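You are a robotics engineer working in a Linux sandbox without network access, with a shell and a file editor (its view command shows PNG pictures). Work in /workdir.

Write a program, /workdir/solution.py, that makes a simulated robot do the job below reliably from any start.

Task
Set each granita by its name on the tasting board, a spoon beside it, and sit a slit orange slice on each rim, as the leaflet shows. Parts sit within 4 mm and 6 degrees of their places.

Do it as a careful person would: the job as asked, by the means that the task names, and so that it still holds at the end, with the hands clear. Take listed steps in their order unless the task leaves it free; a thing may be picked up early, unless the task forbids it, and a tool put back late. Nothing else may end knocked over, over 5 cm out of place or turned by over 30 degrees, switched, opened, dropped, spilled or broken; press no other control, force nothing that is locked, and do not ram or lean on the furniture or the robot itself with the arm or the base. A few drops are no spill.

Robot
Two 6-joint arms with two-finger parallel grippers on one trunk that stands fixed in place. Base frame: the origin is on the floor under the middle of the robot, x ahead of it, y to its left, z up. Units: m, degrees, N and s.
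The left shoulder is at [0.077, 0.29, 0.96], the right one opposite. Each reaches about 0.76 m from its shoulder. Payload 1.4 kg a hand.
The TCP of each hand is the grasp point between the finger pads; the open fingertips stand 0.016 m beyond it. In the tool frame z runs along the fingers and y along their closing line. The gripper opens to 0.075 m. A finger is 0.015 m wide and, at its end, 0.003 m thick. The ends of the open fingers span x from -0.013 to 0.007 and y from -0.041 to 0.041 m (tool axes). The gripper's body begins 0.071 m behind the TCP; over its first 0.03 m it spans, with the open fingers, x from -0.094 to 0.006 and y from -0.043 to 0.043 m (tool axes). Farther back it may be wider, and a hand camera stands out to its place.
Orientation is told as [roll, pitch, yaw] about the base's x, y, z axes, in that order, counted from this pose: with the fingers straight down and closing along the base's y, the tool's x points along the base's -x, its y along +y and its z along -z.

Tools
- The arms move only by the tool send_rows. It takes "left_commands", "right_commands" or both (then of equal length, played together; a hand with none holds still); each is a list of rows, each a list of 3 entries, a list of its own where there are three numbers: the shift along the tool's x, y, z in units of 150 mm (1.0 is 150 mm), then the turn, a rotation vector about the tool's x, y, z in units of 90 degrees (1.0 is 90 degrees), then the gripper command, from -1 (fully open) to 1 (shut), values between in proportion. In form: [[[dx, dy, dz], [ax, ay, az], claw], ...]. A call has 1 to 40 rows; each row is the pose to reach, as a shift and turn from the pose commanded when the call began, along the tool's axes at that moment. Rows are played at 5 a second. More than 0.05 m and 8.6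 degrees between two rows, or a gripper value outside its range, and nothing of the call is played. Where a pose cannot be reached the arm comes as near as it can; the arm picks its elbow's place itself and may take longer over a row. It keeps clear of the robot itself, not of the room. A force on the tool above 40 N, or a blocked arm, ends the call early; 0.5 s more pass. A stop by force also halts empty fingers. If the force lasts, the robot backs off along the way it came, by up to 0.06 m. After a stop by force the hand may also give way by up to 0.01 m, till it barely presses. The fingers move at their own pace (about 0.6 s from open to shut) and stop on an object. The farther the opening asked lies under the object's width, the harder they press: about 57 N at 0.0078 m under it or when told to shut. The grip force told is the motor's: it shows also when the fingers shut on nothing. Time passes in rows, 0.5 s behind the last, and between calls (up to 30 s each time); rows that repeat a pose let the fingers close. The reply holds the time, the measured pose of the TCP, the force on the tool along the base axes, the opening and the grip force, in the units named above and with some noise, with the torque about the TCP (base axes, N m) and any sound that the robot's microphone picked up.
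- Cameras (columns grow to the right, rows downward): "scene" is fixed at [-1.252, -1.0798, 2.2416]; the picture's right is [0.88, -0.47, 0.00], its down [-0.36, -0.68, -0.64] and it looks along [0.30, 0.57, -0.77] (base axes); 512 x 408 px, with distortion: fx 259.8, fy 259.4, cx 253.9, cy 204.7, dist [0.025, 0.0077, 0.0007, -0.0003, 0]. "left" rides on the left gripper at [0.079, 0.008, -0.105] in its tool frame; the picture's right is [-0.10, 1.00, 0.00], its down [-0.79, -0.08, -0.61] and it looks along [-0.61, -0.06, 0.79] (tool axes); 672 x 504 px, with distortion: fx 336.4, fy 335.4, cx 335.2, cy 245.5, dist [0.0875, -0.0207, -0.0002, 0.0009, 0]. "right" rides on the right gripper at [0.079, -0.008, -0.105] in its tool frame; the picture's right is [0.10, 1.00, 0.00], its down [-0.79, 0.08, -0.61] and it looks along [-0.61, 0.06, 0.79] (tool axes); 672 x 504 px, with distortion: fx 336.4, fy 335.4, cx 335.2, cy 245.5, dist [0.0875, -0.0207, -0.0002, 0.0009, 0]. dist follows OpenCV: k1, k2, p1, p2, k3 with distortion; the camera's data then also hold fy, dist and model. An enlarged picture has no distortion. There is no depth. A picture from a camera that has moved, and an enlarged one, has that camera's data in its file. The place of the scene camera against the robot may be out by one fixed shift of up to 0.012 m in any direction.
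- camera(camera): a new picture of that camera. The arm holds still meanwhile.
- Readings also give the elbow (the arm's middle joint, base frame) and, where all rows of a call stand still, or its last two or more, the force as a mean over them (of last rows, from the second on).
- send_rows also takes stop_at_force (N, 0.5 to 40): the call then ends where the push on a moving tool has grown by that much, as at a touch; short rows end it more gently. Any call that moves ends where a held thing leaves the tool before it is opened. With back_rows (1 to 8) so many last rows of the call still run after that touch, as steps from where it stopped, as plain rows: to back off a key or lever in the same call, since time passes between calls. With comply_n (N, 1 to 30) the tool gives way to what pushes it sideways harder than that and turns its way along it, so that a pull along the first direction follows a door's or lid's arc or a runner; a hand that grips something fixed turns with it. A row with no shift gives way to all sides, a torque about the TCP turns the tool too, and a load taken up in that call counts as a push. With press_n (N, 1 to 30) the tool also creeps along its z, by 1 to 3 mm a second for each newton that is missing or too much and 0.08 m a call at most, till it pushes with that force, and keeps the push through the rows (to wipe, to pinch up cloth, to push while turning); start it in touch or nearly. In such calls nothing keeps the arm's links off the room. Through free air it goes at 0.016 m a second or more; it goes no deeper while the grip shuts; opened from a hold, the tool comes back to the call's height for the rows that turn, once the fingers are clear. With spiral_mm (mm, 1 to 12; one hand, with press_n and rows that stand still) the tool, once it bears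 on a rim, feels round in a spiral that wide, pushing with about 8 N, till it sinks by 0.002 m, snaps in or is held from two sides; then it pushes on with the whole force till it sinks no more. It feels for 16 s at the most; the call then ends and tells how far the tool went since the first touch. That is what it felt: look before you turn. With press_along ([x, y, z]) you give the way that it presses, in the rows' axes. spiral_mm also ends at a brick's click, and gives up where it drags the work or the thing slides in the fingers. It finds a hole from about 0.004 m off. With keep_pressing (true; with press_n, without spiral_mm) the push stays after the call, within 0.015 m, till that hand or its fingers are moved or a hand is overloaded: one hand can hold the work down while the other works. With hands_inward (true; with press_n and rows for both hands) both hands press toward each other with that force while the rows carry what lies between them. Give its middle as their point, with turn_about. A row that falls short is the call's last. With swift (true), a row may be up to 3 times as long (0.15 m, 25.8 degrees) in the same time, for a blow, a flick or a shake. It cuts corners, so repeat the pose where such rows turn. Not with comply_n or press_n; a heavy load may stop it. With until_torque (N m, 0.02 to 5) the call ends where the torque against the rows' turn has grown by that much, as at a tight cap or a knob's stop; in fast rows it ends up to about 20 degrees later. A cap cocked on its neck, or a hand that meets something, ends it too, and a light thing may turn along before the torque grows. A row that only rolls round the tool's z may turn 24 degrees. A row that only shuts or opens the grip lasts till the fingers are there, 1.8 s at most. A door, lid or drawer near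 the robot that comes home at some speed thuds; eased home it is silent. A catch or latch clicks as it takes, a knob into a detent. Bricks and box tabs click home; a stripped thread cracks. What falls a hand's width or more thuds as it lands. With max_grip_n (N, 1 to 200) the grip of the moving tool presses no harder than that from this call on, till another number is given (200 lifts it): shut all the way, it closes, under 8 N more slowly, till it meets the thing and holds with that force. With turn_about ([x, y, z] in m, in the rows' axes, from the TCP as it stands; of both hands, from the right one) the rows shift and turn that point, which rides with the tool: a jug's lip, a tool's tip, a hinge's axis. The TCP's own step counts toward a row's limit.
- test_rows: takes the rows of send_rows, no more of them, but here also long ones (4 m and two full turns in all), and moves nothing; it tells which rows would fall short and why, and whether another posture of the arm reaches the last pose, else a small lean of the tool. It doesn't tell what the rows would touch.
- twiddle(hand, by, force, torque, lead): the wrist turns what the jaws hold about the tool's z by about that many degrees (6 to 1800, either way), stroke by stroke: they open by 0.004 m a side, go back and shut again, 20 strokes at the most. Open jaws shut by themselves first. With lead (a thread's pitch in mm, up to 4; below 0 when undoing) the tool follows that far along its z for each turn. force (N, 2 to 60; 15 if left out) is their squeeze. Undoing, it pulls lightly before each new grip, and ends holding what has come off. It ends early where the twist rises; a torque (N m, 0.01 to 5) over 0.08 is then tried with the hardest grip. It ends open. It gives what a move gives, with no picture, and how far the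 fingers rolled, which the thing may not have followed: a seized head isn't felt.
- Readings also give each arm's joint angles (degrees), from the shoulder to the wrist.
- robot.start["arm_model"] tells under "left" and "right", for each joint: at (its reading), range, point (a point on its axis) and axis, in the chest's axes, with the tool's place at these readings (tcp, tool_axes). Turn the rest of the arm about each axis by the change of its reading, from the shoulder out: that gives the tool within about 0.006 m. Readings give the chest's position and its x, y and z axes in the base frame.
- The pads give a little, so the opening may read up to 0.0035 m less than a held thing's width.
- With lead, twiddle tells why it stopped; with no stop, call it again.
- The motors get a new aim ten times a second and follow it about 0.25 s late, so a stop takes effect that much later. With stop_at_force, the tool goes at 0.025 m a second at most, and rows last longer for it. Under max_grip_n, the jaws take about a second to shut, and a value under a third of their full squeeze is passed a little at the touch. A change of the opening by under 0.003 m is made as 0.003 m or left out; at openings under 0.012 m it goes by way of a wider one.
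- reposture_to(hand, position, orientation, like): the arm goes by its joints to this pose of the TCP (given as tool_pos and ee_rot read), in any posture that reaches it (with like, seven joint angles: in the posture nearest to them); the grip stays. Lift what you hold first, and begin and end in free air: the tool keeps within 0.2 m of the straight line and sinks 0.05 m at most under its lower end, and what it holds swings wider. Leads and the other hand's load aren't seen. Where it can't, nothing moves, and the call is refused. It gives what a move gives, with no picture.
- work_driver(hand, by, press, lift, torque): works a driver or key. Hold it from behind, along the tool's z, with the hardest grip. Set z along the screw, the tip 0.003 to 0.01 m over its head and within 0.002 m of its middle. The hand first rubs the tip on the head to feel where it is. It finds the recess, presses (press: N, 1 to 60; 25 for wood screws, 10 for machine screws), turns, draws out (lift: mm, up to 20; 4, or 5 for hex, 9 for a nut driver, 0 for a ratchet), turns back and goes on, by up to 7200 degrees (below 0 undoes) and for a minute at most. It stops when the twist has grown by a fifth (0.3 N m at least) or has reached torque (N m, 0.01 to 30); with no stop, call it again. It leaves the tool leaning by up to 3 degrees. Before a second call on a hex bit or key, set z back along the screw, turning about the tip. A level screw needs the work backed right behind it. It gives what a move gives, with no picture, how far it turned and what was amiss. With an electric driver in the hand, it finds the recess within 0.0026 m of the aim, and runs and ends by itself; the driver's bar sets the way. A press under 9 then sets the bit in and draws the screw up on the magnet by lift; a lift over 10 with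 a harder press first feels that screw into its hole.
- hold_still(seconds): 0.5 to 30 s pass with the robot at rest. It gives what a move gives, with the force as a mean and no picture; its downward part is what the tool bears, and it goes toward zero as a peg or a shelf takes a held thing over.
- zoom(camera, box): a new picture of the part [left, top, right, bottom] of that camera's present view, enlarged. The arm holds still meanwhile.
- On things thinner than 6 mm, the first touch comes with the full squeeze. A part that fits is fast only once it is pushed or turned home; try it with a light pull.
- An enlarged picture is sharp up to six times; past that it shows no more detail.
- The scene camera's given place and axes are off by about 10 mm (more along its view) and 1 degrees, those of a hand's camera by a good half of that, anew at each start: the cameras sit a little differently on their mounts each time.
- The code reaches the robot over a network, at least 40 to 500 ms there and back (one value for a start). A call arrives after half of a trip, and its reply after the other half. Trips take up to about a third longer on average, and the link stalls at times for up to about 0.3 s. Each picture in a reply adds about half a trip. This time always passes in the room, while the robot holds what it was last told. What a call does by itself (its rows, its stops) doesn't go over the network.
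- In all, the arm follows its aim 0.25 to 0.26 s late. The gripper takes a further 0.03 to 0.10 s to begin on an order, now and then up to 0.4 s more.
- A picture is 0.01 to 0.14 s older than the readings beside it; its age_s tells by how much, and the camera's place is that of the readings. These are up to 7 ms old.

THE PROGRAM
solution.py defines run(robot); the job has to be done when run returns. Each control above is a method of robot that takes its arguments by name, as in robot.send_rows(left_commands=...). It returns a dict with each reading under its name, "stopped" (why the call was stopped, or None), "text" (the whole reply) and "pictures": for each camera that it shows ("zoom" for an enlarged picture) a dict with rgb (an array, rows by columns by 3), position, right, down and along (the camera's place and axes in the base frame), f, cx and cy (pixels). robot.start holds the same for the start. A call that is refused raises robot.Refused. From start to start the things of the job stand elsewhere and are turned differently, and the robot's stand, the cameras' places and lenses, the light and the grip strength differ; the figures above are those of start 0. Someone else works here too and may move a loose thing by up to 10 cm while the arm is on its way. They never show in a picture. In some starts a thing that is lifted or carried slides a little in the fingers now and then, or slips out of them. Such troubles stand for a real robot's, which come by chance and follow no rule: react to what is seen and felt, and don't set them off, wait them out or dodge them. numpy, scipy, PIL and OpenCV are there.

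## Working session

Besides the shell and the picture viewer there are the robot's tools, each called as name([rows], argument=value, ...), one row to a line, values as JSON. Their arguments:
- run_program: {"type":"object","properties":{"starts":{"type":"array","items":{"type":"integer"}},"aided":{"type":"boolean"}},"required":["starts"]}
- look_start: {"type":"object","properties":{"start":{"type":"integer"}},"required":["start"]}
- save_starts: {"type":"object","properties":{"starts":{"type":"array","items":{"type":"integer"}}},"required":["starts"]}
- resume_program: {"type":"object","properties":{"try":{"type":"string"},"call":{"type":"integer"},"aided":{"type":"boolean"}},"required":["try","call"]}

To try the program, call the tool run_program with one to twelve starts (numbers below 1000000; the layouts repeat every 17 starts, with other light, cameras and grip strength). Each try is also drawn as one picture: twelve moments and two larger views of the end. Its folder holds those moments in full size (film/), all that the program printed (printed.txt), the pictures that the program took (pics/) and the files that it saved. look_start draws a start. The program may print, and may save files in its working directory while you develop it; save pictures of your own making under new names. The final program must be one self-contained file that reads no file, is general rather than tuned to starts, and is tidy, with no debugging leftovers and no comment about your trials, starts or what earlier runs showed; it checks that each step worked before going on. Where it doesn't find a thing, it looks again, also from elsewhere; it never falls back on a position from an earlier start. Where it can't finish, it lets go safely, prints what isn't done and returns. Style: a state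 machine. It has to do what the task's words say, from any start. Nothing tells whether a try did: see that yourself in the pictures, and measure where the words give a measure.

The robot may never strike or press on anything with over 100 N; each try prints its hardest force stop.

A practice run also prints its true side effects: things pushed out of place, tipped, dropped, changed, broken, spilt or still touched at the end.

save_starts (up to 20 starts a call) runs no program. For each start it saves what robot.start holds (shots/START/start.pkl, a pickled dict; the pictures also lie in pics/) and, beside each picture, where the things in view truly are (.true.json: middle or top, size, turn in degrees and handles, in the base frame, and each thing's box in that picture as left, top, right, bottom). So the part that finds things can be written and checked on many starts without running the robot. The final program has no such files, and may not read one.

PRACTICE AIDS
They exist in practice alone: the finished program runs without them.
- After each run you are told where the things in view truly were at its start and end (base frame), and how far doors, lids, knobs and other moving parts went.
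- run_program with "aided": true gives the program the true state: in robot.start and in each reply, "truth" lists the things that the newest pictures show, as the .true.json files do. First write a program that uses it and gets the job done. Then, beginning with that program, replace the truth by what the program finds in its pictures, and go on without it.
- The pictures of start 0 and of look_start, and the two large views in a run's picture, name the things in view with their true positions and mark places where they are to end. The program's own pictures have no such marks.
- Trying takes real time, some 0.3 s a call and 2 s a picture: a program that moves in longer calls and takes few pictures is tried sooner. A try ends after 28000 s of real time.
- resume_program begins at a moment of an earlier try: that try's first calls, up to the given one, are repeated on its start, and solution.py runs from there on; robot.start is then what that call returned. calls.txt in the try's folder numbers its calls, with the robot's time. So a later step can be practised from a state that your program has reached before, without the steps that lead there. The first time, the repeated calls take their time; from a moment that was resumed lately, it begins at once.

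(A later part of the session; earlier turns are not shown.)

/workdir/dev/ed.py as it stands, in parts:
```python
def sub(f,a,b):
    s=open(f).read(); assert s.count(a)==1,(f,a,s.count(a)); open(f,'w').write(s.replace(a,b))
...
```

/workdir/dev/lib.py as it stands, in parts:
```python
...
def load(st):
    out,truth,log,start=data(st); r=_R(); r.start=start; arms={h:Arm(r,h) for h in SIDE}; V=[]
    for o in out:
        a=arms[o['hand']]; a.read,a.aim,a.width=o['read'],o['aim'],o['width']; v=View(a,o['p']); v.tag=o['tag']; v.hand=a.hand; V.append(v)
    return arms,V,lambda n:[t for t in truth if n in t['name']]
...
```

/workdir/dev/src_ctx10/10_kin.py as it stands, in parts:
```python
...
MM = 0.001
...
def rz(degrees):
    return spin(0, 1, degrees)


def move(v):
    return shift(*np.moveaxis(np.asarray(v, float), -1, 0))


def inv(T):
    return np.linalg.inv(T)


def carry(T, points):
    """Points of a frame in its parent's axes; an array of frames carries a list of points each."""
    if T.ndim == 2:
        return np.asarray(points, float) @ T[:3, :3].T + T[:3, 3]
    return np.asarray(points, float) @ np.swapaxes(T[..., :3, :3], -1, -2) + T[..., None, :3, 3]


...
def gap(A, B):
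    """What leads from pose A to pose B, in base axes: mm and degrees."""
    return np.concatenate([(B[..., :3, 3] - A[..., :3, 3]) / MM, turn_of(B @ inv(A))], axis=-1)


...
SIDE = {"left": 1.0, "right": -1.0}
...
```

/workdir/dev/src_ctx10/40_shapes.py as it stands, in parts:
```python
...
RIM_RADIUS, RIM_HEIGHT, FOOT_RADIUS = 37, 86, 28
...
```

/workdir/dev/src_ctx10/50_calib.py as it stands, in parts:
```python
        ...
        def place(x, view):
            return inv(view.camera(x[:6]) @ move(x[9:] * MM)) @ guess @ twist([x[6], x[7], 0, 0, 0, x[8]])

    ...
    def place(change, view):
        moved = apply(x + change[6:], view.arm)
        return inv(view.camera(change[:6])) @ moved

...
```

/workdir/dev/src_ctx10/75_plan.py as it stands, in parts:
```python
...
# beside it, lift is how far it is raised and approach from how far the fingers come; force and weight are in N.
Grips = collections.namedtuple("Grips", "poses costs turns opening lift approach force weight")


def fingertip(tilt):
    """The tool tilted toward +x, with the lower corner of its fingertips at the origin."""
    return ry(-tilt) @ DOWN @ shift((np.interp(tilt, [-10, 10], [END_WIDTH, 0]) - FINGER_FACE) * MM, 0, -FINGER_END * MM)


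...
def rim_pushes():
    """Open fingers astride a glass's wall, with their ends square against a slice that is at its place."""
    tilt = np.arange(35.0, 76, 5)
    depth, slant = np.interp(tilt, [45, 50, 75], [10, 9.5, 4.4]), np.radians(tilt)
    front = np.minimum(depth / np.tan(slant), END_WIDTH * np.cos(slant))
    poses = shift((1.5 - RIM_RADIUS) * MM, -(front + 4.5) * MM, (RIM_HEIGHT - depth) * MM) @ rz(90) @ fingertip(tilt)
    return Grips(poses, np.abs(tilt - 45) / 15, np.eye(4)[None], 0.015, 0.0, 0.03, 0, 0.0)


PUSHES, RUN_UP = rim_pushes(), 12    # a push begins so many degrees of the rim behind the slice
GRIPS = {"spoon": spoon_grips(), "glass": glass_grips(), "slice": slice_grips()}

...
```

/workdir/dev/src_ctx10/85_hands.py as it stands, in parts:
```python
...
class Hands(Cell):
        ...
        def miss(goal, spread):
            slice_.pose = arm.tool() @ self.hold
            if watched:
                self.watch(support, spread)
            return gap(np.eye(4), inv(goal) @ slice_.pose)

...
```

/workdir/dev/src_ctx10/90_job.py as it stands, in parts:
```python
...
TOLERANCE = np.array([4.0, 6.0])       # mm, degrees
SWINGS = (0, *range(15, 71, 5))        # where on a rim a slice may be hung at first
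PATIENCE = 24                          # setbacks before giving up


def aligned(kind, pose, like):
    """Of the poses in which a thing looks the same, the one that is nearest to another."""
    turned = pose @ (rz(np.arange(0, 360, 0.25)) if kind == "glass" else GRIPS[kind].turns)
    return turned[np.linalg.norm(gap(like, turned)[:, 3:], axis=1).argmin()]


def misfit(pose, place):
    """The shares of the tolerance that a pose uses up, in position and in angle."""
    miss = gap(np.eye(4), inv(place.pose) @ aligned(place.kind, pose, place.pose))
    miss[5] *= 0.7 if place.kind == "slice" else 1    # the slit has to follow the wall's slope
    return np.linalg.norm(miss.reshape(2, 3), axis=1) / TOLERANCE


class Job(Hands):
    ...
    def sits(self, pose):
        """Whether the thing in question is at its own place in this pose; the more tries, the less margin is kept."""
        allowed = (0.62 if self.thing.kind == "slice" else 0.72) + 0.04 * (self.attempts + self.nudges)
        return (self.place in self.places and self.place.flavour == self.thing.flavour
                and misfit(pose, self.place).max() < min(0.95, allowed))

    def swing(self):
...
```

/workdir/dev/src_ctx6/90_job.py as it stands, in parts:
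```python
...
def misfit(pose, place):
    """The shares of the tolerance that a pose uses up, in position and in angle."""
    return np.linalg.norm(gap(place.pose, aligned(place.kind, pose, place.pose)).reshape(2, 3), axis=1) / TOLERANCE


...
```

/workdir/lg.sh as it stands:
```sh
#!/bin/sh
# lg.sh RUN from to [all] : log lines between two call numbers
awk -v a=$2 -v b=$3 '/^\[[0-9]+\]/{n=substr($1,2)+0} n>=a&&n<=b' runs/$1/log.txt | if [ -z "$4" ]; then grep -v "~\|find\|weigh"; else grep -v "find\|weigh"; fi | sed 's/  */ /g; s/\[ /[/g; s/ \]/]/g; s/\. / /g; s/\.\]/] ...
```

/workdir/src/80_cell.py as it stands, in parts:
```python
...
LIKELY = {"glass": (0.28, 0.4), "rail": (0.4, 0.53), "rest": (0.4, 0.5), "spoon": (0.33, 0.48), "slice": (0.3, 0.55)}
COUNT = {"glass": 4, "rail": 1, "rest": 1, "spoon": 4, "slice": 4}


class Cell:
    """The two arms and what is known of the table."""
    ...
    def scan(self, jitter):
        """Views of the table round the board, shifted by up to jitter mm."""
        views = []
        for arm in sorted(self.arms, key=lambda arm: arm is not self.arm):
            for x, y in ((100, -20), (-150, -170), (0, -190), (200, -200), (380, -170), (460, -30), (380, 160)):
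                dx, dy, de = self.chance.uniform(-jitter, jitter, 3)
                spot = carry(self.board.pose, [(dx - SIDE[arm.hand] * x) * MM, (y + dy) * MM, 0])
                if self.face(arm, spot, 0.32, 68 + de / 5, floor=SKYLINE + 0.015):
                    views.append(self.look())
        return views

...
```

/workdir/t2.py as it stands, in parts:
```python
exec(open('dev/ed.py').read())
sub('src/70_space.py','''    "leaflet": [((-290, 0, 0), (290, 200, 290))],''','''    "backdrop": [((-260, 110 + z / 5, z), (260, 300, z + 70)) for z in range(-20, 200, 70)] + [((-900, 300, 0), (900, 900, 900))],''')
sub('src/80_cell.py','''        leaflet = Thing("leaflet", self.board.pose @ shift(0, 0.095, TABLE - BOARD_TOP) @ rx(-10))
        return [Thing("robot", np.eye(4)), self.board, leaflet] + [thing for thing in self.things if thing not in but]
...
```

View /workdir/m.png

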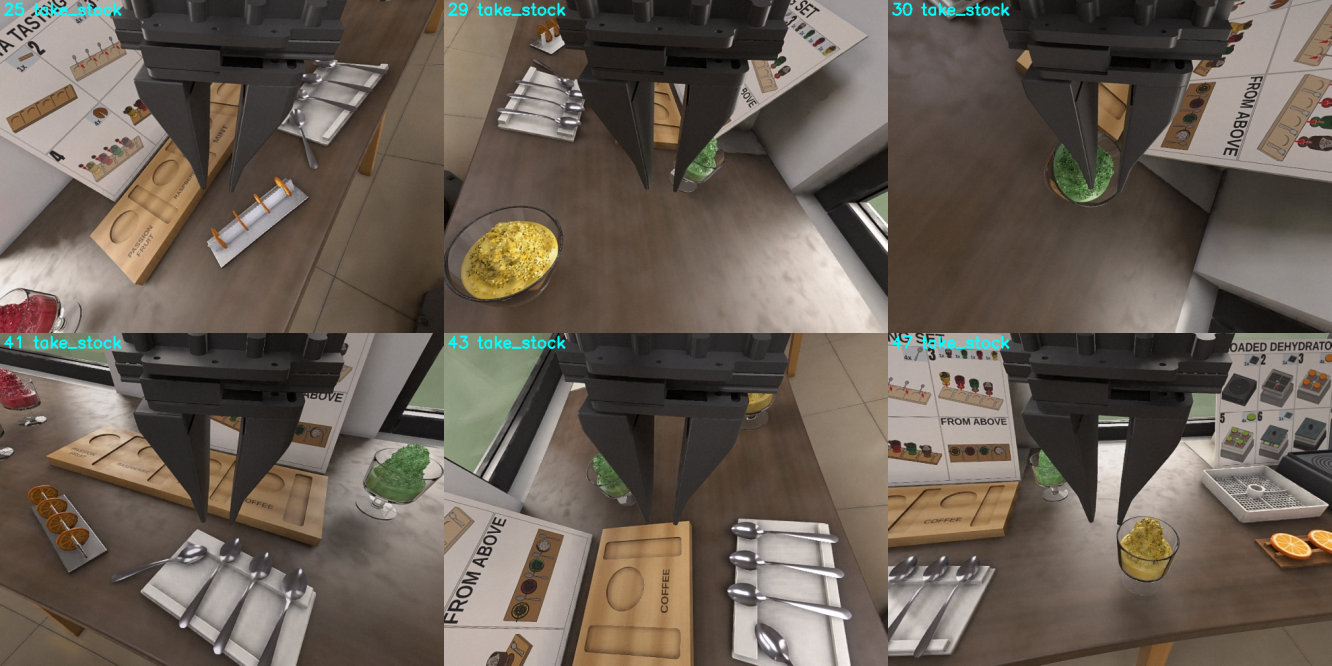

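```bash
cd /workdir && python3 - <<'E'
exec(open('dev/ed.py').read())
sub('src/80_cell.py',"""            for x, y in ((100, -20), (-150, -170), (0, -190), (200, -200), (380, -170), (460, -30), (380, 160)):
                dx, dy, de = self.chance.uniform(-jitter, jitter, 3)
                spot = carry(self.board.pose, [(dx - SIDE[arm.hand] * x) * MM, (y + dy) * MM, 0])
""","""            for x, y, z in SCAN:
                dx, dy, de = self.chance.uniform(-jitter, jitter, 3)
                spot = carry(self.board.pose, np.array([dx - SIDE[arm.hand] * x, y + dy, z]) * MM)
""")
sub('src/80_cell.py',""""spoon": 4, "slice": 4}
""",""""spoon": 4, "slice": 4}
# Where an arm looks for things, in mm from the board's middle: toward its own side, ahead and up.
SCAN = ((100, -20, 0), (-150, -170, 0), (0, -190, 0), (200, -200, 0), (380, -170, 0), (460, -30, 0), (330, 30, 50), (380, 160, 0))
""")
E
cat dev/ck.py; cat dev/t4.py | head -30; for s in 89 81 87 88; do grep -A200 "review" runs/023_start$s/log.txt | grep -E "review (slice|glass) \[[0-9]+, " | cut -c1-190; done
python3 - <<'E'
import pickle
L=pickle.load(open('/workdir/runs/023_start89/log.pkl','rb'))
for t in L['views'][-1]['truth'].values():
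    if 'slit' in t['name'] or 'board' in t['name']: print(t)
E
```

```text
exec(open('/workdir/dev/lib.py').read())
np.set_printoptions(precision=1)
A=[];Bn=[];Gs=[]
for d in sorted(glob.glob(f'/workdir/runs/017_*')):
    L,arms,view=run_log(os.path.basename(d)); B=L['board']; V=L['views']; e0=[];e1=[]
    for f in L['fits']:
        if f['who']=='inspect' and f['kind']=='slice' and V[f['views'][0]]['tag'].startswith('check') and f['pose'][2,3]>.83 and f['match']>.42:
            G=min([B@recess_pose(k) for k in range(4)],key=lambda G:np.linalg.norm((G-f['pose'])[:2,3]))
            o=V[f['views'][-1]]; tg=tr(L,o,'granita',G[:3,3]); ts=tr(L,o,'slit',f['pose'][:3,3])
            t=carry(inv(G),ts[:3,3])-carry(inv(G),tg[:3,3])+[0,0,.053]; Gs.append(carry(inv(G),tg[:3,3])/MM)
            vs=[]
            for k in range(len(f['views'])):
                v=fitview(L,view,f,k); P,fit=locate(glass_edges,G,[v],STRAY['glass']); v.trim=G@inv(P)@v.trim; vs.append(v); Bn.append((fit.match,fit.seen))
            P,fit=locate_at_rest(Thing('slice',f['guess']),vs)
            e0.append((carry(inv(G),f['pose'][:3,3])-t)/MM); e1.append((carry(inv(G),P[:3,3])-t)/MM)
    if e0: print(d[-2:],len(e0),'old',np.mean(e0,0),np.std(e0,0),'new',np.mean(e1,0),np.std(e1,0),np.abs(e1).max(0)); A+=e1
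print(np.mean(A,0),np.std(A,0),np.percentile(Bn,[0,5,50],axis=0).round(2).tolist(),np.mean(Gs,0),np.std(Gs,0))
exec(open('/workdir/dev/lib.py').read())
O=pickle.load(open(f'runs/021_start65/log.pkl','rb'))
for tag in ('kick','hold','x40','x75','e75'):
    G=[o for o in O if o['tag']==tag]; print(tag); c=G[0]['aim']
    print(' aim2',np.array([100*(o['aim']-c)[2] for o in G]).round().astype(int))
    for j in (1,2,3): print(' q',j,np.array([100*(o['read']-c)[j] for o in G]).round().astype(int))
    print(' Fx',np.array([10*o['r'].get('left_mean force',[0])[0] for o in G]).round().astype(int))
   review glass [183, 185] m0.65 s1.00 [-1.5  1.2 -0.6  0.6  0.1 -0. ] [-199.4   18.7   48.4] yaw0.0 tilt0.6 | true [-199.   18.   49.] y-15 t0
   review slice [183, 185] m0.75 s0.94 [-0.   0.9 -1.3 -0.   2.   4.5] [-234.6   19.3   79.9] yaw2.1 tilt89.9 roll4.5 | true [-236.   21.   79.] y-7 t89
   review glass [187, 189] m0.67 s1.00 [-0.2  0.6 -1.   0.8 -0.1 -0. ] [-82.3  17.8  47.9] yaw-0.0 tilt0.8 | true [-82.  17.  49.] y-8 t0
   review slice [187, 189] m0.77 s0.93 [-0.4  1.9  2.  -0.   1.1  0.2] [-119.    16.    80.9] yaw1.1 tilt90.0 roll0.2 | true [-119.   17.   79.] y-1 t90
   review glass [191, 193] m0.71 s1.00 [-0.6  0.5 -0.9  0.5  0.  -0. ] [33.5 18.1 48.1] yaw0.0 tilt0.5 | true [34. 17. 49.] y-85 t0
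   review slice [191, 193] m0.72 s1.00 [ 0.1  1.3  2.1 -0.   1.   0.1] [-2.5 15.9 80.3] yaw1.0 tilt90.0 roll0.1 | true [-3. 16. 79.] y-4 t90
   review glass [195, 197] m0.64 s1.00 [-0.6  0.8 -0.2  0.5 -0.1 -0. ] [149.3  18.4  48.8] yaw-0.0 tilt0.5 | true [150.  17.  49.] y97 t0
   review slice [195, 197] m0.67 s1.00 [-0.   0.1 -0.9  0.   1.7  2.3] [113.4  18.9  79.1] yaw1.7 tilt90.0 roll2.3 | true [113.  19.  79.] y0 t90
   review glass [177, 179] m0.67 s1.00 [-1.2  0.6 -0.2  0.6  0.1 -0. ] [-199.1   18.1   48.8] yaw0.0 tilt0.6 | true [-198.7   16.5   49. ] y150 t0
   review slice [177, 179] m0.74 s0.98 [-0.1  0.7 -0.  -0.   2.3  4.6] [-234.7   18.    79.7] yaw2.3 tilt89.9 roll4.6 | true [-235.7   17.1   79. ] y-8 t89
   review glass [181, 183] m0.70 s1.00 [ 0.5  0.6 -1.2  0.5 -0.1  0. ] [-81.6  18.1  47.8] yaw-0.0 tilt0.5 | true [-81.7  16.4  49. ] y-141 t0
   review slice [181, 183] m0.80 s0.92 [-0.2  1.9  1.1 -0.   0.8  0.1] [-118.8   16.9   80.9] yaw0.8 tilt90.0 roll0.1 | true [-117.7   17.1   79. ] y0 t90
   review glass [185, 187] m0.67 s1.00 [ 0.2  0.7 -0.3  0.5 -0.2  0. ] [34.  18.3 48.7] yaw-0.0 tilt0.5 | true [34.3 17.4 49. ] y-86 t0
   review slice [185, 187] m0.68 s1.00 [-0.2  0.7 -0.1 -0.   0.1  1.8] [-2.8 18.1 79.7] yaw0.1 tilt90.0 roll1.8 | true [-2.7 18.  79. ] y-2 t90
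   review glass [189, 191] m0.62 s1.00 [-0.5  1.4 -0.7  0.6  0.1  0. ] [149.6  18.9  48.3] yaw0.0 tilt0.7 | true [150.3  17.4  49. ] y27 t0
   review slice [189, 191] m0.68 s1.00 [-0.4  0.4 -0.  -0.   0.1  3.4] [113.   18.   79.4] yaw0.1 tilt90.0 roll3.4 | true [113.3  19.   79. ] y4 t90
   review glass [211, 213] m0.72 s1.00 [ 0.6  1.9  0.1  0.6 -0.   0. ] [-197.4   19.3   49.1] yaw-0.0 tilt0.6 | true [-196.7   17.4   49. ] y34 t0
   review slice [211, 213] m0.80 s1.00 [-0.2  1.5  2.2 -0.   2.2  0.2] [-234.8   15.8   80.5] yaw2.2 tilt90.0 roll0.2 | true [-233.8   16.1   79. ] y-3 t90
   review glass [215, 217] m0.66 s1.00 [-0.5  0.4 -0.2  0.   0.1  0. ] [-82.5  18.4  48.8] yaw0.0 tilt0.1 | true [-82.7  17.4  49. ] y-62 t0
   review slice [215, 217] m0.82 s1.00 [-0.5  0.7  0.6 -0.   2.6  0.1] [-119.1   17.4   79.7] yaw2.6 tilt90.0 roll0.1 | true [-118.7   18.1   79. ] y6 t90
   review glass [219, 221] m0.66 s1.00 [-0.4  0.8 -0.5  0.2 -0.2  0. ] [33.4 18.6 48.5] yaw-0.0 tilt0.3 | true [33.3 16.4 49. ] y26 t0
   review slice [219, 221] m0.69 s1.00 [-0.7  0.1 -0.  -0.   3.6  2.7] [-3.3 18.  79.1] yaw3.6 tilt89.9 roll2.7 | true [-3.7 17.1 79. ] y3 t90
   review glass [223, 225] m0.67 s1.00 [ 0.2  0.9 -0.8  0.3 -0.   0. ] [150.2  18.6  48.2] yaw-0.0 tilt0.3 | true [150.3  16.4  49. ] y177 t0
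   review slice [223, 225] m0.78 s1.00 [-0.5  1.1  0.3 -0.   1.4  0.1] [112.9  17.7  80.1] yaw1.4 tilt90.0 roll0.1 | true [113.3  17.   79. ] y5 t90
   review glass [228, 230] m0.63 s1.00 [-1.   0.4 -1.   0.4  0.1 -0. ] [-198.9   18.    48. ] yaw0.0 tilt0.4 | true [-197.4   16.4   49. ] y33 t0
   review slice [228, 230] m0.77 s1.00 [-0.1  1.   0.6 -0.   0.2  0. ] [-234.7   17.4   80. ] yaw0.2 tilt90.0 roll0.0 | true [-234.4   17.3   79. ] y-5 t90
   review glass [232, 234] m0.60 s1.00 [ 0.1  0.6 -0.6  0.2 -0.2 -0. ] [-82.   18.4  48.4] yaw-0.0 tilt0.3 | true [-81.2  17.3  49. ] y-58 t0
   review slice [232, 234] m0.69 s1.00 [-0.4 -0.2 -0.6 -0.  -0.   3. ] [-119.    18.6   78.8] yaw-0.0 tilt90.0 roll3.0 | true [-118.2   18.2   79. ] y-4 t90
   review glass [236, 238] m0.67 s1.00 [ 0.5  0.5 -0.4  0.1  0.2 -0. ] [34.6 18.4 48.6] yaw0.0 tilt0.2 | true [34.9 17.2 49. ] y-17 t0
   review slice [236, 238] m0.74 s1.00 [ 0.2  0.8  1.9 -0.  -0.1 -0. ] [-2.4 16.1 79.8] yaw-0.1 tilt90.0 roll-0.0 | true [-1.2 16.1 79. ] y5 t90
   review glass [240, 242] m0.61 s1.00 [-0.9  0.1 -0.7  0.3 -0.  -0. ] [149.1  17.9  48.3] yaw-0.0 tilt0.3 | true [150.1  16.2  49. ] y94 t0
   review slice [240, 242] m0.72 s1.00 [-0.3  0.4  1.2 -0.  -2.8  3.4] [113.1  16.8  79.4] yaw-2.8 tilt90.1 roll3.4 | true [113.   16.1  79. ] y-3 t90
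{'name': 'slit orange slice', 'centre': [0.465, 0.003, 0.801], 'size': [0.032, 0.032, 0.003], 'yaw': -132.0, 'tilt': 90, 'foot_top_z': [0.786, 0.817]}
{'name': 'slit orange slice', 'centre': [0.464, 0.003, 0.816], 'size': [0.032, 0.032, 0.003], 'yaw': 132.0, 'tilt': 90, 'foot_top_z': [0.8, 0.832]}
{'name': 'slit orange slice', 'centre': [0.468, 0.04, 0.802], 'size': [0.032, 0.032, 0.003], 'yaw': -123.0, 'tilt': 90, 'foot_top_z': [0.786, 0.818]}
{'name': 'slit orange slice', 'centre': [0.469, 0.038, 0.816], 'size': [0.032, 0.032, 0.003], 'yaw': -116.0, 'tilt': 89, 'foot_top_z': [0.8, 0.831]}
{'name': 'slit orange slice', 'centre': [0.644, 0.13, 0.899], 'size': [0.032, 0.032, 0.003], 'yaw': 31.0, 'tilt': 91, 'foot_top_z': [0.884, 0.915]}
{'name': 'slit orange slice', 'centre': [0.646, 0.126, 0.862], 'size': [0.032, 0.032, 0.003], 'yaw': 172.0, 'tilt': 89, 'foot_top_z': [0.846, 0.878]}
{'name': 'slit orange slice', 'centre': [0.463, -0.031, 0.801], 'size': [0.032, 0.032, 0.003], 'yaw': -173.0, 'tilt': 90, 'foot_top_z': [0.785, 0.817]}
{'name': 'slit orange slice', 'centre': [0.463, -0.031, 0.817], 'size': [0.032, 0.032, 0.003], 'yaw': 139.0, 'tilt': 90, 'foot_top_z': [0.801, 0.832]}
{'name': 'slit orange slice', 'centre': [0.634, -0.226, 0.847], 'size': [0.032, 0.032, 0.003], 'yaw': -46.0, 'tilt': 90, 'foot_top_z': [0.831, 0.863]}
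{'name': 'slit orange slice', 'centre': [0.472, 0.075, 0.801], 'size': [0.032, 0.032, 0.003], 'yaw': 94.0, 'tilt': 90, 'foot_top_z': [0.785, 0.817]}
{'name': 'slit orange slice', 'centre': [0.472, 0.074, 0.817], 'size': [0.032, 0.032, 0.003], 'yaw': 8.0, 'tilt': 90, 'foot_top_z': [0.801, 0.832]}
{'name': 'slit orange slice', 'centre': [0.634, -0.111, 0.847], 'size': [0.032, 0.032, 0.003], 'yaw': -49.0, 'tilt': 90, 'foot_top_z': [0.831, 0.863]}
{'name': 'tasting board', 'centre': [0.64, -0.105, 0.759], 'size': [0.49, 0.15, 0.018], 'yaw': -90.0, 'tilt': 0, 'foot_top_z': [0.75, 0.768]}
{'name': 'slit orange slice', 'centre': [0.656, -0.102, 0.847], 'size': [0.032, 0.032, 0.003], 'yaw': -94.0, 'tilt': 90, 'foot_top_z': [0.831, 0.863]}
{'name': 'slit orange slice', 'centre': [0.661, 0.131, 0.847], 'size': [0.032, 0.032, 0.003], 'yaw': -97.0, 'tilt': 89, 'foot_top_z': [0.83, 0.864]}
{'name': 'slit orange slice', 'centre': [0.657, 0.014, 0.847], 'size': [0.032, 0.032, 0.003], 'yaw': -91.0, 'tilt': 90, 'foot_top_z': [0.83, 0.864]}
{'name': 'slit orange slice', 'centre': [0.659, -0.218, 0.847], 'size': [0.032, 0.032, 0.003], 'yaw': -90.0, 'tilt': 90, 'foot_top_z': [0.83, 0.864]}
```

```bash
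cd /workdir && cat > dev/t11.py <<'E'
import re,glob,numpy as np,sys
np.set_printoptions(precision=1,suppress=True)
A=[]
for f in sorted(sum((glob.glob(f'runs/{r}_*/log.txt') for r in sys.argv[1:]),[])):
    seq={};last=None;state=''
    for l in open(f):
        m=re.match(r'\[\d+\] (\w+)',l)
        if m and m[1]!='check': state=m[1]
        m=re.search(r'(inspect|review) slice \[[\d, ]+\] m(\S+) .*\] \[([^\]]*)\] yaw(\S+) tilt(\S+) roll(\S+)',l)
        if m:
            c=np.array(m[3].split(),float); y=(float(m[4])+90)%180-90; last=(round((c[0]+234.6)/116),c[1]-18,y,float(m[6]))
            if m[1]=='review' and last[0] in seq: seq[last[0]].append(('R',)+last[1:])
        if '==>' in l and 'slice' in l: seq.setdefault(last[0],[]).append((state[:3],)+last[1:])
    for k,s in seq.items():
        if s[-1][0]=='R': A.append(s[-2][1:]+s[-1][1:])
        if sum(x[0]=='pus' for x in s)>1 or abs(s[-1][2])>2.7 or abs(s[-2][2])>2.7: print(f[5:-8].replace('_start',':'),k,' '.join('%s(%.1f,%.1f,%.0f)'%x for x in s if abs(x[1])<9))
A=np.array(A); print(len(A),'mean',A.mean(0),'sd',A.std(0),'diff',(A[:,:3]-A[:,3:]).std(0))
E
python3 dev/t11.py 022 023; grep -n "ON_RIM =" -B8 -A22 src/40_shapes.py
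```

```text
022:67 2 pus(-2.8,4.5,3) pus(0.6,1.7,3) R(-0.3,2.2,2)
022:68 3 pus(-0.5,3.1,4) R(-2.6,3.4,1)
022:68 0 pus(-1.4,6.0,4) pus(1.3,1.9,4) R(1.5,2.2,-0)
022:68 2 pus(0.4,2.8,2) R(-0.6,2.8,2)
022:69 3 put(-0.2,2.8,-1) R(-1.3,4.2,1)
022:69 2 put(-0.4,1.4,-4) R(-1.8,3.3,1)
022:70 1 pus(-0.2,2.5,5) R(-2.0,2.8,0)
022:70 3 pus(0.0,4.6,2) pus(-0.3,2.4,0) R(-1.7,3.1,0)
022:70 0 pus(-1.2,4.5,4) pus(-0.1,2.7,5) R(-1.0,2.1,0)
022:72 2 pus(-0.1,3.6,4) pus(1.1,2.3,2) R(0.3,1.2,1)
022:72 0 pus(-0.9,6.4,5) pus(2.2,1.5,2) R(1.0,2.3,0)
022:73 2 pus(2.9,1.0,5) pus(0.5,1.1,3) R(-0.1,1.8,2)
022:73 3 pus(0.5,2.9,2) R(-0.7,3.0,1)
022:73 0 pus(-1.9,4.0,4) pus(1.5,2.1,4) R(0.1,3.3,2)
022:73 1 pus(-2.8,4.1,4) pus(1.8,0.8,5) R(1.4,1.9,0)
022:75 1 pus(-0.2,0.2,5) R(-2.2,3.0,0)
022:77 3 pus(-0.4,2.8,4) R(-0.5,1.9,3)
022:77 2 pus(-2.8,3.4,3) pus(-0.5,0.9,4) R(-1.0,1.7,0)
022:77 0 pus(0.2,5.1,4) pus(1.0,2.9,4) R(-1.0,1.9,0)
022:78 0 pus(-2.2,5.2,4) pus(1.7,1.8,4) R(1.4,1.7,0)
022:79 1 tur(-8.3,17.0,4) pus(-2.8,1.9,6) pus(1.4,1.6,3) R(-0.1,1.8,0)
022:83 0 pus(-1.5,4.3,4) pus(-1.3,2.9,4) R(-0.4,3.0,-0)
023:100 1 pus(-4.5,4.3,5) pus(1.9,3.0,5) R(0.7,3.2,0)
023:74 0 pus(-0.4,1.5,5) R(-2.6,4.1,4)
023:74 2 pus(2.9,-0.1,2) pus(1.6,0.0,4) R(0.5,0.7,0)
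023:80 0 pus(-0.6,0.9,6) pus(-1.8,1.6,4) R(-2.2,2.4,3)
023:80 1 pus(-2.0,2.3,6) pus(0.6,2.4,4) R(-0.6,2.8,0)
023:81 0 pus(-1.6,6.0,5) pus(1.0,1.1,4) R(0.0,2.3,5)
023:82 2 pus(-1.0,2.1,4) R(-1.9,3.0,2)
023:82 0 put(-7.9,14.1,2) pus(-0.9,6.1,4) pus(0.5,3.6,5) pus(0.8,3.7,5) pus(0.4,3.1,5) R(-0.2,2.3,0)
023:87 2 pus(4.2,0.5,4) pus(0.1,3.8,4) R(0.0,3.6,3)
023:88 0 pus(1.3,-1.4,7) pus(1.2,-1.4,5) R(-0.6,0.2,0)
023:88 3 pus(-0.5,-2.9,2) R(-1.2,-2.8,3)
023:89 0 pus(-3.0,3.6,4) pus(2.8,0.5,4) R(1.3,2.1,4)
023:95 1 pus(-3.2,1.9,4) pus(-0.4,1.4,3) R(-1.1,1.9,0)
023:95 0 pus(-0.8,3.0,6) pus(1.7,-0.5,5) R(0.4,0.5,0)
023:95 3 pus(-3.4,0.5,4) pus(1.7,1.7,4) R(0.2,1.6,0)
023:96 0 pus(-3.2,2.4,5) pus(0.3,2.6,5) R(0.0,3.3,5)
92 mean [-0.1  1.   3.2 -0.8  1.5  1.1] sd [1.2 1.3 1.7 1.2 1.2 1.4] diff [0.7 0.8 2. ]
111-
112-
113-def recess_pose(k):
114-    return shift((RECESS[0] + k * PITCH) * MM, RECESS[1] * MM, -HOLLOW * MM)
115-
116-
117-# A slice's z is its normal and its slit opens toward -y.
118-SLICE_RADIUS, SLIT_END = 16, 3
119:ON_RIM = shift(-(RIM_RADIUS - 0.4) * MM, 0, (RIM_HEIGHT - SLIT_END) * MM) @ rx(90)
120-
121-
122-def on_rail(along):
123-    return shift(along * MM, 0, (34 - SLIT_END) * MM) @ rz(90) @ rx(90)
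124-
125-
126-def slice_edges(eye):
127-    """The peel's silhouette, and the slit if a face is turned to the eye."""
128-    lines = circle(SLICE_RADIUS - 1.2, 0, 48, span=(-72, 252))
129-    lines = rounded(lines if eye[2] > 0 else lines[:, ::-1], 1, eye)
130-    lines[..., 2] += 0.15 * MM * np.sign(lines[:, :1, 2])
131-    if abs(unit(eye)[2]) > 0.7:
132-        half = np.array([(-3.7, -15.3, 0), (-1.6, -10.5, 0), (-1.6, SLIT_END, 0)])
133-        slit = strokes(np.vstack([half, half[::-1] * [-1, 1, 1]]), 1.8)
134-        lines = np.vstack([lines, slit if eye[2] > 0 else slit[:, ::-1]])
135-    return [("peel", lines)]
136-
137-
138-def rail_edges(eye):
139-    return [("edge", np.vstack([rectangle(75, 22, 4), strokes([(-70, 0, 34), (70, 0, 34)], 6)]))]
140-
141-
```

```bash
cd /workdir && cat > dev/t12.py <<'E'
exec(open('/workdir/dev/lib.py').read())
R=collections.defaultdict(list)
for d in sorted(sum((glob.glob(f'/workdir/runs/{r}_*') for r in sys.argv[1:]),[])):
    L=pickle.load(open(d+'/log.pkl','rb')); B=L['board']; V=L['views']
    for f in L['fits']:
        o=V[f['views'][-1]] if f['views'] else None
        if o and f['who'] in('inspect','review') and f['kind']=='slice' and len(f['views'])>1 and f['pose'][2,3]>.83 and f['match']>.42:
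            T=o['truth'].values(); b=[t for t in T if 'tasting board' in t['name']][0]; I=B@inv(move(b['centre'][:2]+[.768])@rz(b['yaw']))
            t=min([t for t in T if 'slit' in t['name']],key=lambda t:np.linalg.norm(carry(I,t['centre'])-f['pose'][:3,3]))
            P=inv(B)@f['pose']
            if abs(P[1,3]/MM-18)<5: R[f['who'],tuple(t['foot_top_z'])].append((np.degrees(np.arcsin(P[2,0]))*np.sign(P[0,0]),t['tilt']))
for k in sorted(R): a=np.array(R[k]); print(k,len(a),np.percentile(a[:,0],[0,25,50,75,100]).round(1),collections.Counter(a[:,1].astype(int).tolist()))
E
python3 dev/t12.py 022 023
```

```text
('inspect', (0.829, 0.865)) 3 [5.9 6.1 6.3 6.3 6.3] Counter({90: 3})
('inspect', (0.83, 0.864)) 83 [2.3 3.7 4.2 4.6 5.7] Counter({90: 61, 89: 18, 91: 4})
('inspect', (0.83, 0.865)) 5 [5.  5.8 6.2 6.5 7. ] Counter({89: 3, 90: 2})
('inspect', (0.831, 0.863)) 18 [-0.7  0.5  0.9  1.8  1.8] Counter({90: 18})
('inspect', (0.831, 0.864)) 14 [1.6 2.4 2.7 2.9 3.3] Counter({90: 14})
('review', (0.83, 0.864)) 63 [-0.1  0.1  0.2  2.7  5. ] Counter({90: 46, 89: 13, 91: 4})
('review', (0.831, 0.863)) 17 [-0.3  0.   0.1  0.4  1.3] Counter({90: 17})
('review', (0.831, 0.864)) 12 [-0.   0.1  0.8  1.7  2.1] Counter({90: 11, 89: 1})
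```

```bash
cd /workdir && cat > dev/t13.py <<'E'
import re,glob,numpy as np,sys
np.set_printoptions(precision=2,suppress=True,linewidth=150)
A=[]
for f in sorted(sum((glob.glob(f'runs/{r}_*/log.txt') for r in sys.argv[1:]),[])):
    S=[];last=None;prev=None
    for l in open(f):
        m=re.match(r'\s+~ slide \[([^\]]*)\] > \[([^\]]*)\] \[([^\]]*)\]',l)
        if m: S.append([np.array(g.split(),float) for g in m.groups()])
        m=re.search(r'inspect slice \[[\d, ]+\] m(\S+) .*\] \[([^\]]*)\] yaw(\S+) tilt(\S+) roll(\S+)',l)
        if m:
            c=np.array(m[2].split(),float); y=(float(m[3])+90)%180-90; last=(c[1]-18,y,float(m[5])*np.sign(np.cos(np.radians(float(m[3])))))
        if '==>' in l and 'slice' in l:
            if len(S)>1 and abs(last[0])<6 and prev[0]<-6: A.append([*S[0][1],*S[-1][1],S[-1][2][2],prev[2],*last])
            S=[];prev=last
A=np.array(A); print(len(A),'start xyz, end xyz, endyaw, prevroll | y yaw roll\n',A.mean(0),'\n',A.std(0))
X=np.c_[A[:,:8]-A[:,:8].mean(0),np.ones(len(A))]
for k in range(3):
    w=np.linalg.lstsq(X,A[:,8+k],rcond=None)[0]; r=A[:,8+k]-X@w; print(w,'res',r.std().round(2),'se',(r.std()*np.sqrt(np.diag(np.linalg.inv(X.T@X))))[:8])
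E
python3 dev/t13.py 022 023
```

```text
0 start xyz, end xyz, endyaw, prevroll | y yaw roll
 nan 
 nan/workdir/dev/t13.py:15: RuntimeWarning: Mean of empty slice.
  A=np.array(A); print(len(A),'start xyz, end xyz, endyaw, prevroll | y yaw roll\n',A.mean(0),'\n',A.std(0))
numpy/_core/_methods.py:144: RuntimeWarning: invalid value encountered in scalar divide
  ret = ret.dtype.type(ret / rcount)
numpy/_core/_methods.py:222: RuntimeWarning: Degrees of freedom <= 0 for slice
  ret = _var(a, axis=axis, dtype=dtype, out=out, ddof=ddof,
numpy/_core/_methods.py:180: RuntimeWarning: invalid value encountered in divide
  arrmean = um.true_divide(arrmean, div, out=arrmean,
numpy/_core/_methods.py:214: RuntimeWarning: invalid value encountered in scalar divide
  ret = ret.dtype.type(ret / rcount)
Traceback (most recent call last):
  File "/workdir/dev/t13.py", line 16, in <module>
    X=np.c_[A[:,:8]-A[:,:8].mean(0),np.ones(len(A))]
            ~^^^^^^
IndexError: too many indices for array: array is 1-dimensional, but 2 were indexed
```

```bash
cd /workdir && ./lg.sh 023_start89 505 535 all | cut -c1-170
```

```text
[505] push slice
 ~ reach_for [-0.8 1.7 -5.6] > [0 -0.3 -0.2] [-0.4 -0.1 -0.3] 1
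 reach_for glass [137] m0.60 s0.51 [-0.1 -1.3 0.1 -0.2 0.1 -0] [-82 16.9 49.1] yaw-0.0 tilt0.3 | true [-82 17 49] y-8 t0
 ~ reach_for [-1.3 -2.5 -1.8] > [-0.2 -0.7 -0.7] [0.5 -0.1 0.6] 2
 ~ reach_for [-1.1 -1.9 -1.5] > [0.5 0.7 0.1] [0.6 -0.2 0.5] 1
 ~ push [2.4 -0.7 -1.7] > [-0.1 -0.7 -0.5] [1 -0.2 1.7] 1
 ~ push [2.7 -5.5 -0.5] > [-1.3 -3 -0.5] [1 -1.8 2.3] 1
 ~ push [-1.3 -3 -0.5] > [-0.1 -0.4 0] [0.8 -1 0.8] 1
[522] check slice
 close_ups glass [138] m0.83 s0.34 [0.4 -1.3 0.2 0 0 -0] [-81.6 16.7 49.2] yaw-0.0 tilt0.0 | true [-82 17 49] y-8 t0
 close_ups glass [139] m0.66 s0.50 [0 -0.5 0.4 0.1 0.1 -0] [-81.9 17.5 49.4] yaw0.0 tilt0.1 | true [-82 17 49] y-8 t0
 inspect slice [138, 139] m0.64 s1.00 [-0.2 0.2 0.8 -0 0.5 4.3] [-118.8 17.2 79.2] yaw0.5 tilt90.0 roll4.3 | true [-119 17 79] y-1 t90
 ==> the raspberry slice DONE
[529] choose slice
 inspect slice [140, 141] m0.76 s0.87 [0.1 -2 -1.5 -0 -0.6 -0.6] [-142.7 -172.3 11.8] yaw-95.6 tilt90.0 roll-0.8 | true [-144 -171 13] y-95 t90
[535] pick slice the passion fruit slice left
 ~ reach_for [-2.1 1.5 -5.3] > [0.9 -1.5 3.5] [-0.4 -0.5 0] 1
 reach_for slice [142] m0.74 s1.00 [0 0 -0.4 -0.2 -0.1 -0] [-143.1 -172.3 13] yaw84.3 tilt89.8 roll0.8 | true [-144 -171 13] y-95 t90
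 ~ reach_for [-3 -0.3 -2.9] > [-3 -0.3 -2.9] [0.1 0.2 -0.2] 0
 ~ reach_for [-0.5 1.4 -2.2] > [1.4 0.1 -0.1] [-0.3 -0.2 -0.1] 4
 grip w2.3 f5.5
```

```bash
cd /workdir && sed -i 's/~ slide/~ push/' dev/t13.py && python3 dev/t13.py 022 023
```

```text
87 start xyz, end xyz, endyaw, prevroll | y yaw roll
 [ 0.04 -0.19 -0.15 -0.01  0.06  0.55  1.31  1.83 -0.61  1.62  3.75] 
 [0.61 0.71 0.71 1.27 0.66 1.63 0.8  1.2  1.51 1.86 1.29]
[-0.64 -0.31 -0.12 -0.08  1.45 -0.34 -0.42 -0.11 -0.61] res 1.17 se [0.21 0.2  0.2  0.15 0.27 0.11 0.23 0.11]
[ 0.01  0.38 -0.2   0.04  0.1  -0.08  1.69 -0.03  1.62] res 1.28 se [0.23 0.22 0.21 0.17 0.29 0.12 0.25 0.12]
[ 0.63  0.35 -0.17 -0.22 -0.01 -0.15  0.4  -0.03  3.75] res 1.09 se [0.2  0.18 0.18 0.14 0.25 0.1  0.21 0.1 ]
```

```bash
cd /workdir && python3 - <<'E'
exec(open('dev/ed.py').read())
sub('src/75_plan.py',"""(RIM_HEIGHT - depth) * MM) @ rz(90) @ fingertip(tilt)
""","""(RIM_HEIGHT - depth) * MM) @ rz(90 - TRAIL) @ fingertip(tilt)
""")
sub('src/75_plan.py','''force weight")
''','''force weight")
RUN_UP = 12    # a push begins so many degrees of the rim behind the slice
TRAIL = 1.3    # degrees by which the hand's heading lags as it goes round a rim
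''')
sub('src/75_plan.py',"PUSHES, RUN_UP = rim_pushes(), 12    # a push begins so many degrees of the rim behind the slice\n","PUSHES = rim_pushes()\n")
sub('src/90_job.py','''    miss = gap(np.eye(4), inv(place.pose) @ aligned(place.kind, pose, place.pose))
    miss[5] *= 0.7 if place.kind == "slice" else 1    # the slit has to follow the wall's slope
    return np.linalg.norm(miss.reshape(2, 3), axis=1) / TOLERANCE
''','''    return np.linalg.norm(gap(place.pose, aligned(place.kind, pose, place.pose)).reshape(2, 3), axis=1) / TOLERANCE
''')
sub('src/90_job.py','''        allowed = (0.62 if self.thing.kind == "slice" else 0.72) + 0.04 * (self.attempts + self.nudges)
        return (self.place in self.places and self.place.flavour == self.thing.flavour
                and misfit(pose, self.place).max() < min(0.95, allowed))
''','''        margin = 0.05 + np.multiply(MARGIN[self.thing.kind], max(0, 1 - (self.attempts + self.nudges) / 7))
        return (self.place in self.places and self.place.flavour == self.thing.flavour
                and (misfit(pose, self.place) + margin).max() < 1)
''')
sub('src/90_job.py','''# setbacks before giving up
''','''# setbacks before giving up
# Shares of the tolerance that are kept in hand at first. A slice needs most of its angle to follow the wall's slope.
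MARGIN = {"spoon": (0.23, 0.23), "glass": (0.23, 0.23), "slice": (0.33, 0.1)}
''')
E
./build.sh dev/log.py; OMP_NUM_THREADS=1 python3 dev/fake.py 10 & OMP_NUM_THREADS=1 python3 dev/fake.py 2; wait
```

```text
built
The tasting board is set.
10 sp3r/41 sp0l/35 sp1l/53 sp2r/53 glbr/35 gl0l/49 gl2r/59 glbl/35 gl1l/54 gl3r/54 sl0l40/63 [5,22,0.36] >l75 sl1l35/63 [10,29,0.36] TURN >l65 sl2l45/63 [0,29,0.36] >r75 sl3r65/63 [25,29,0.36] >r75 calls 579 rows 5947 pics 212 44s
The tasting board is set.
2 sp3r/29 sp2r/35 sp0r/53 sp1r/41 gl0r/64 gl2r/45 glbl/39 gl1l/49 gl3r/34 sl2l25/63 [4,29,0.36] >r50 sl0l20/59 [9,29,0.36] >l45 sl1l20/59 [6,29,0.36] >l70 sl3r40/63 [49,22,0.43] >r45 calls 521 rows 5483 pics 198 44s
```

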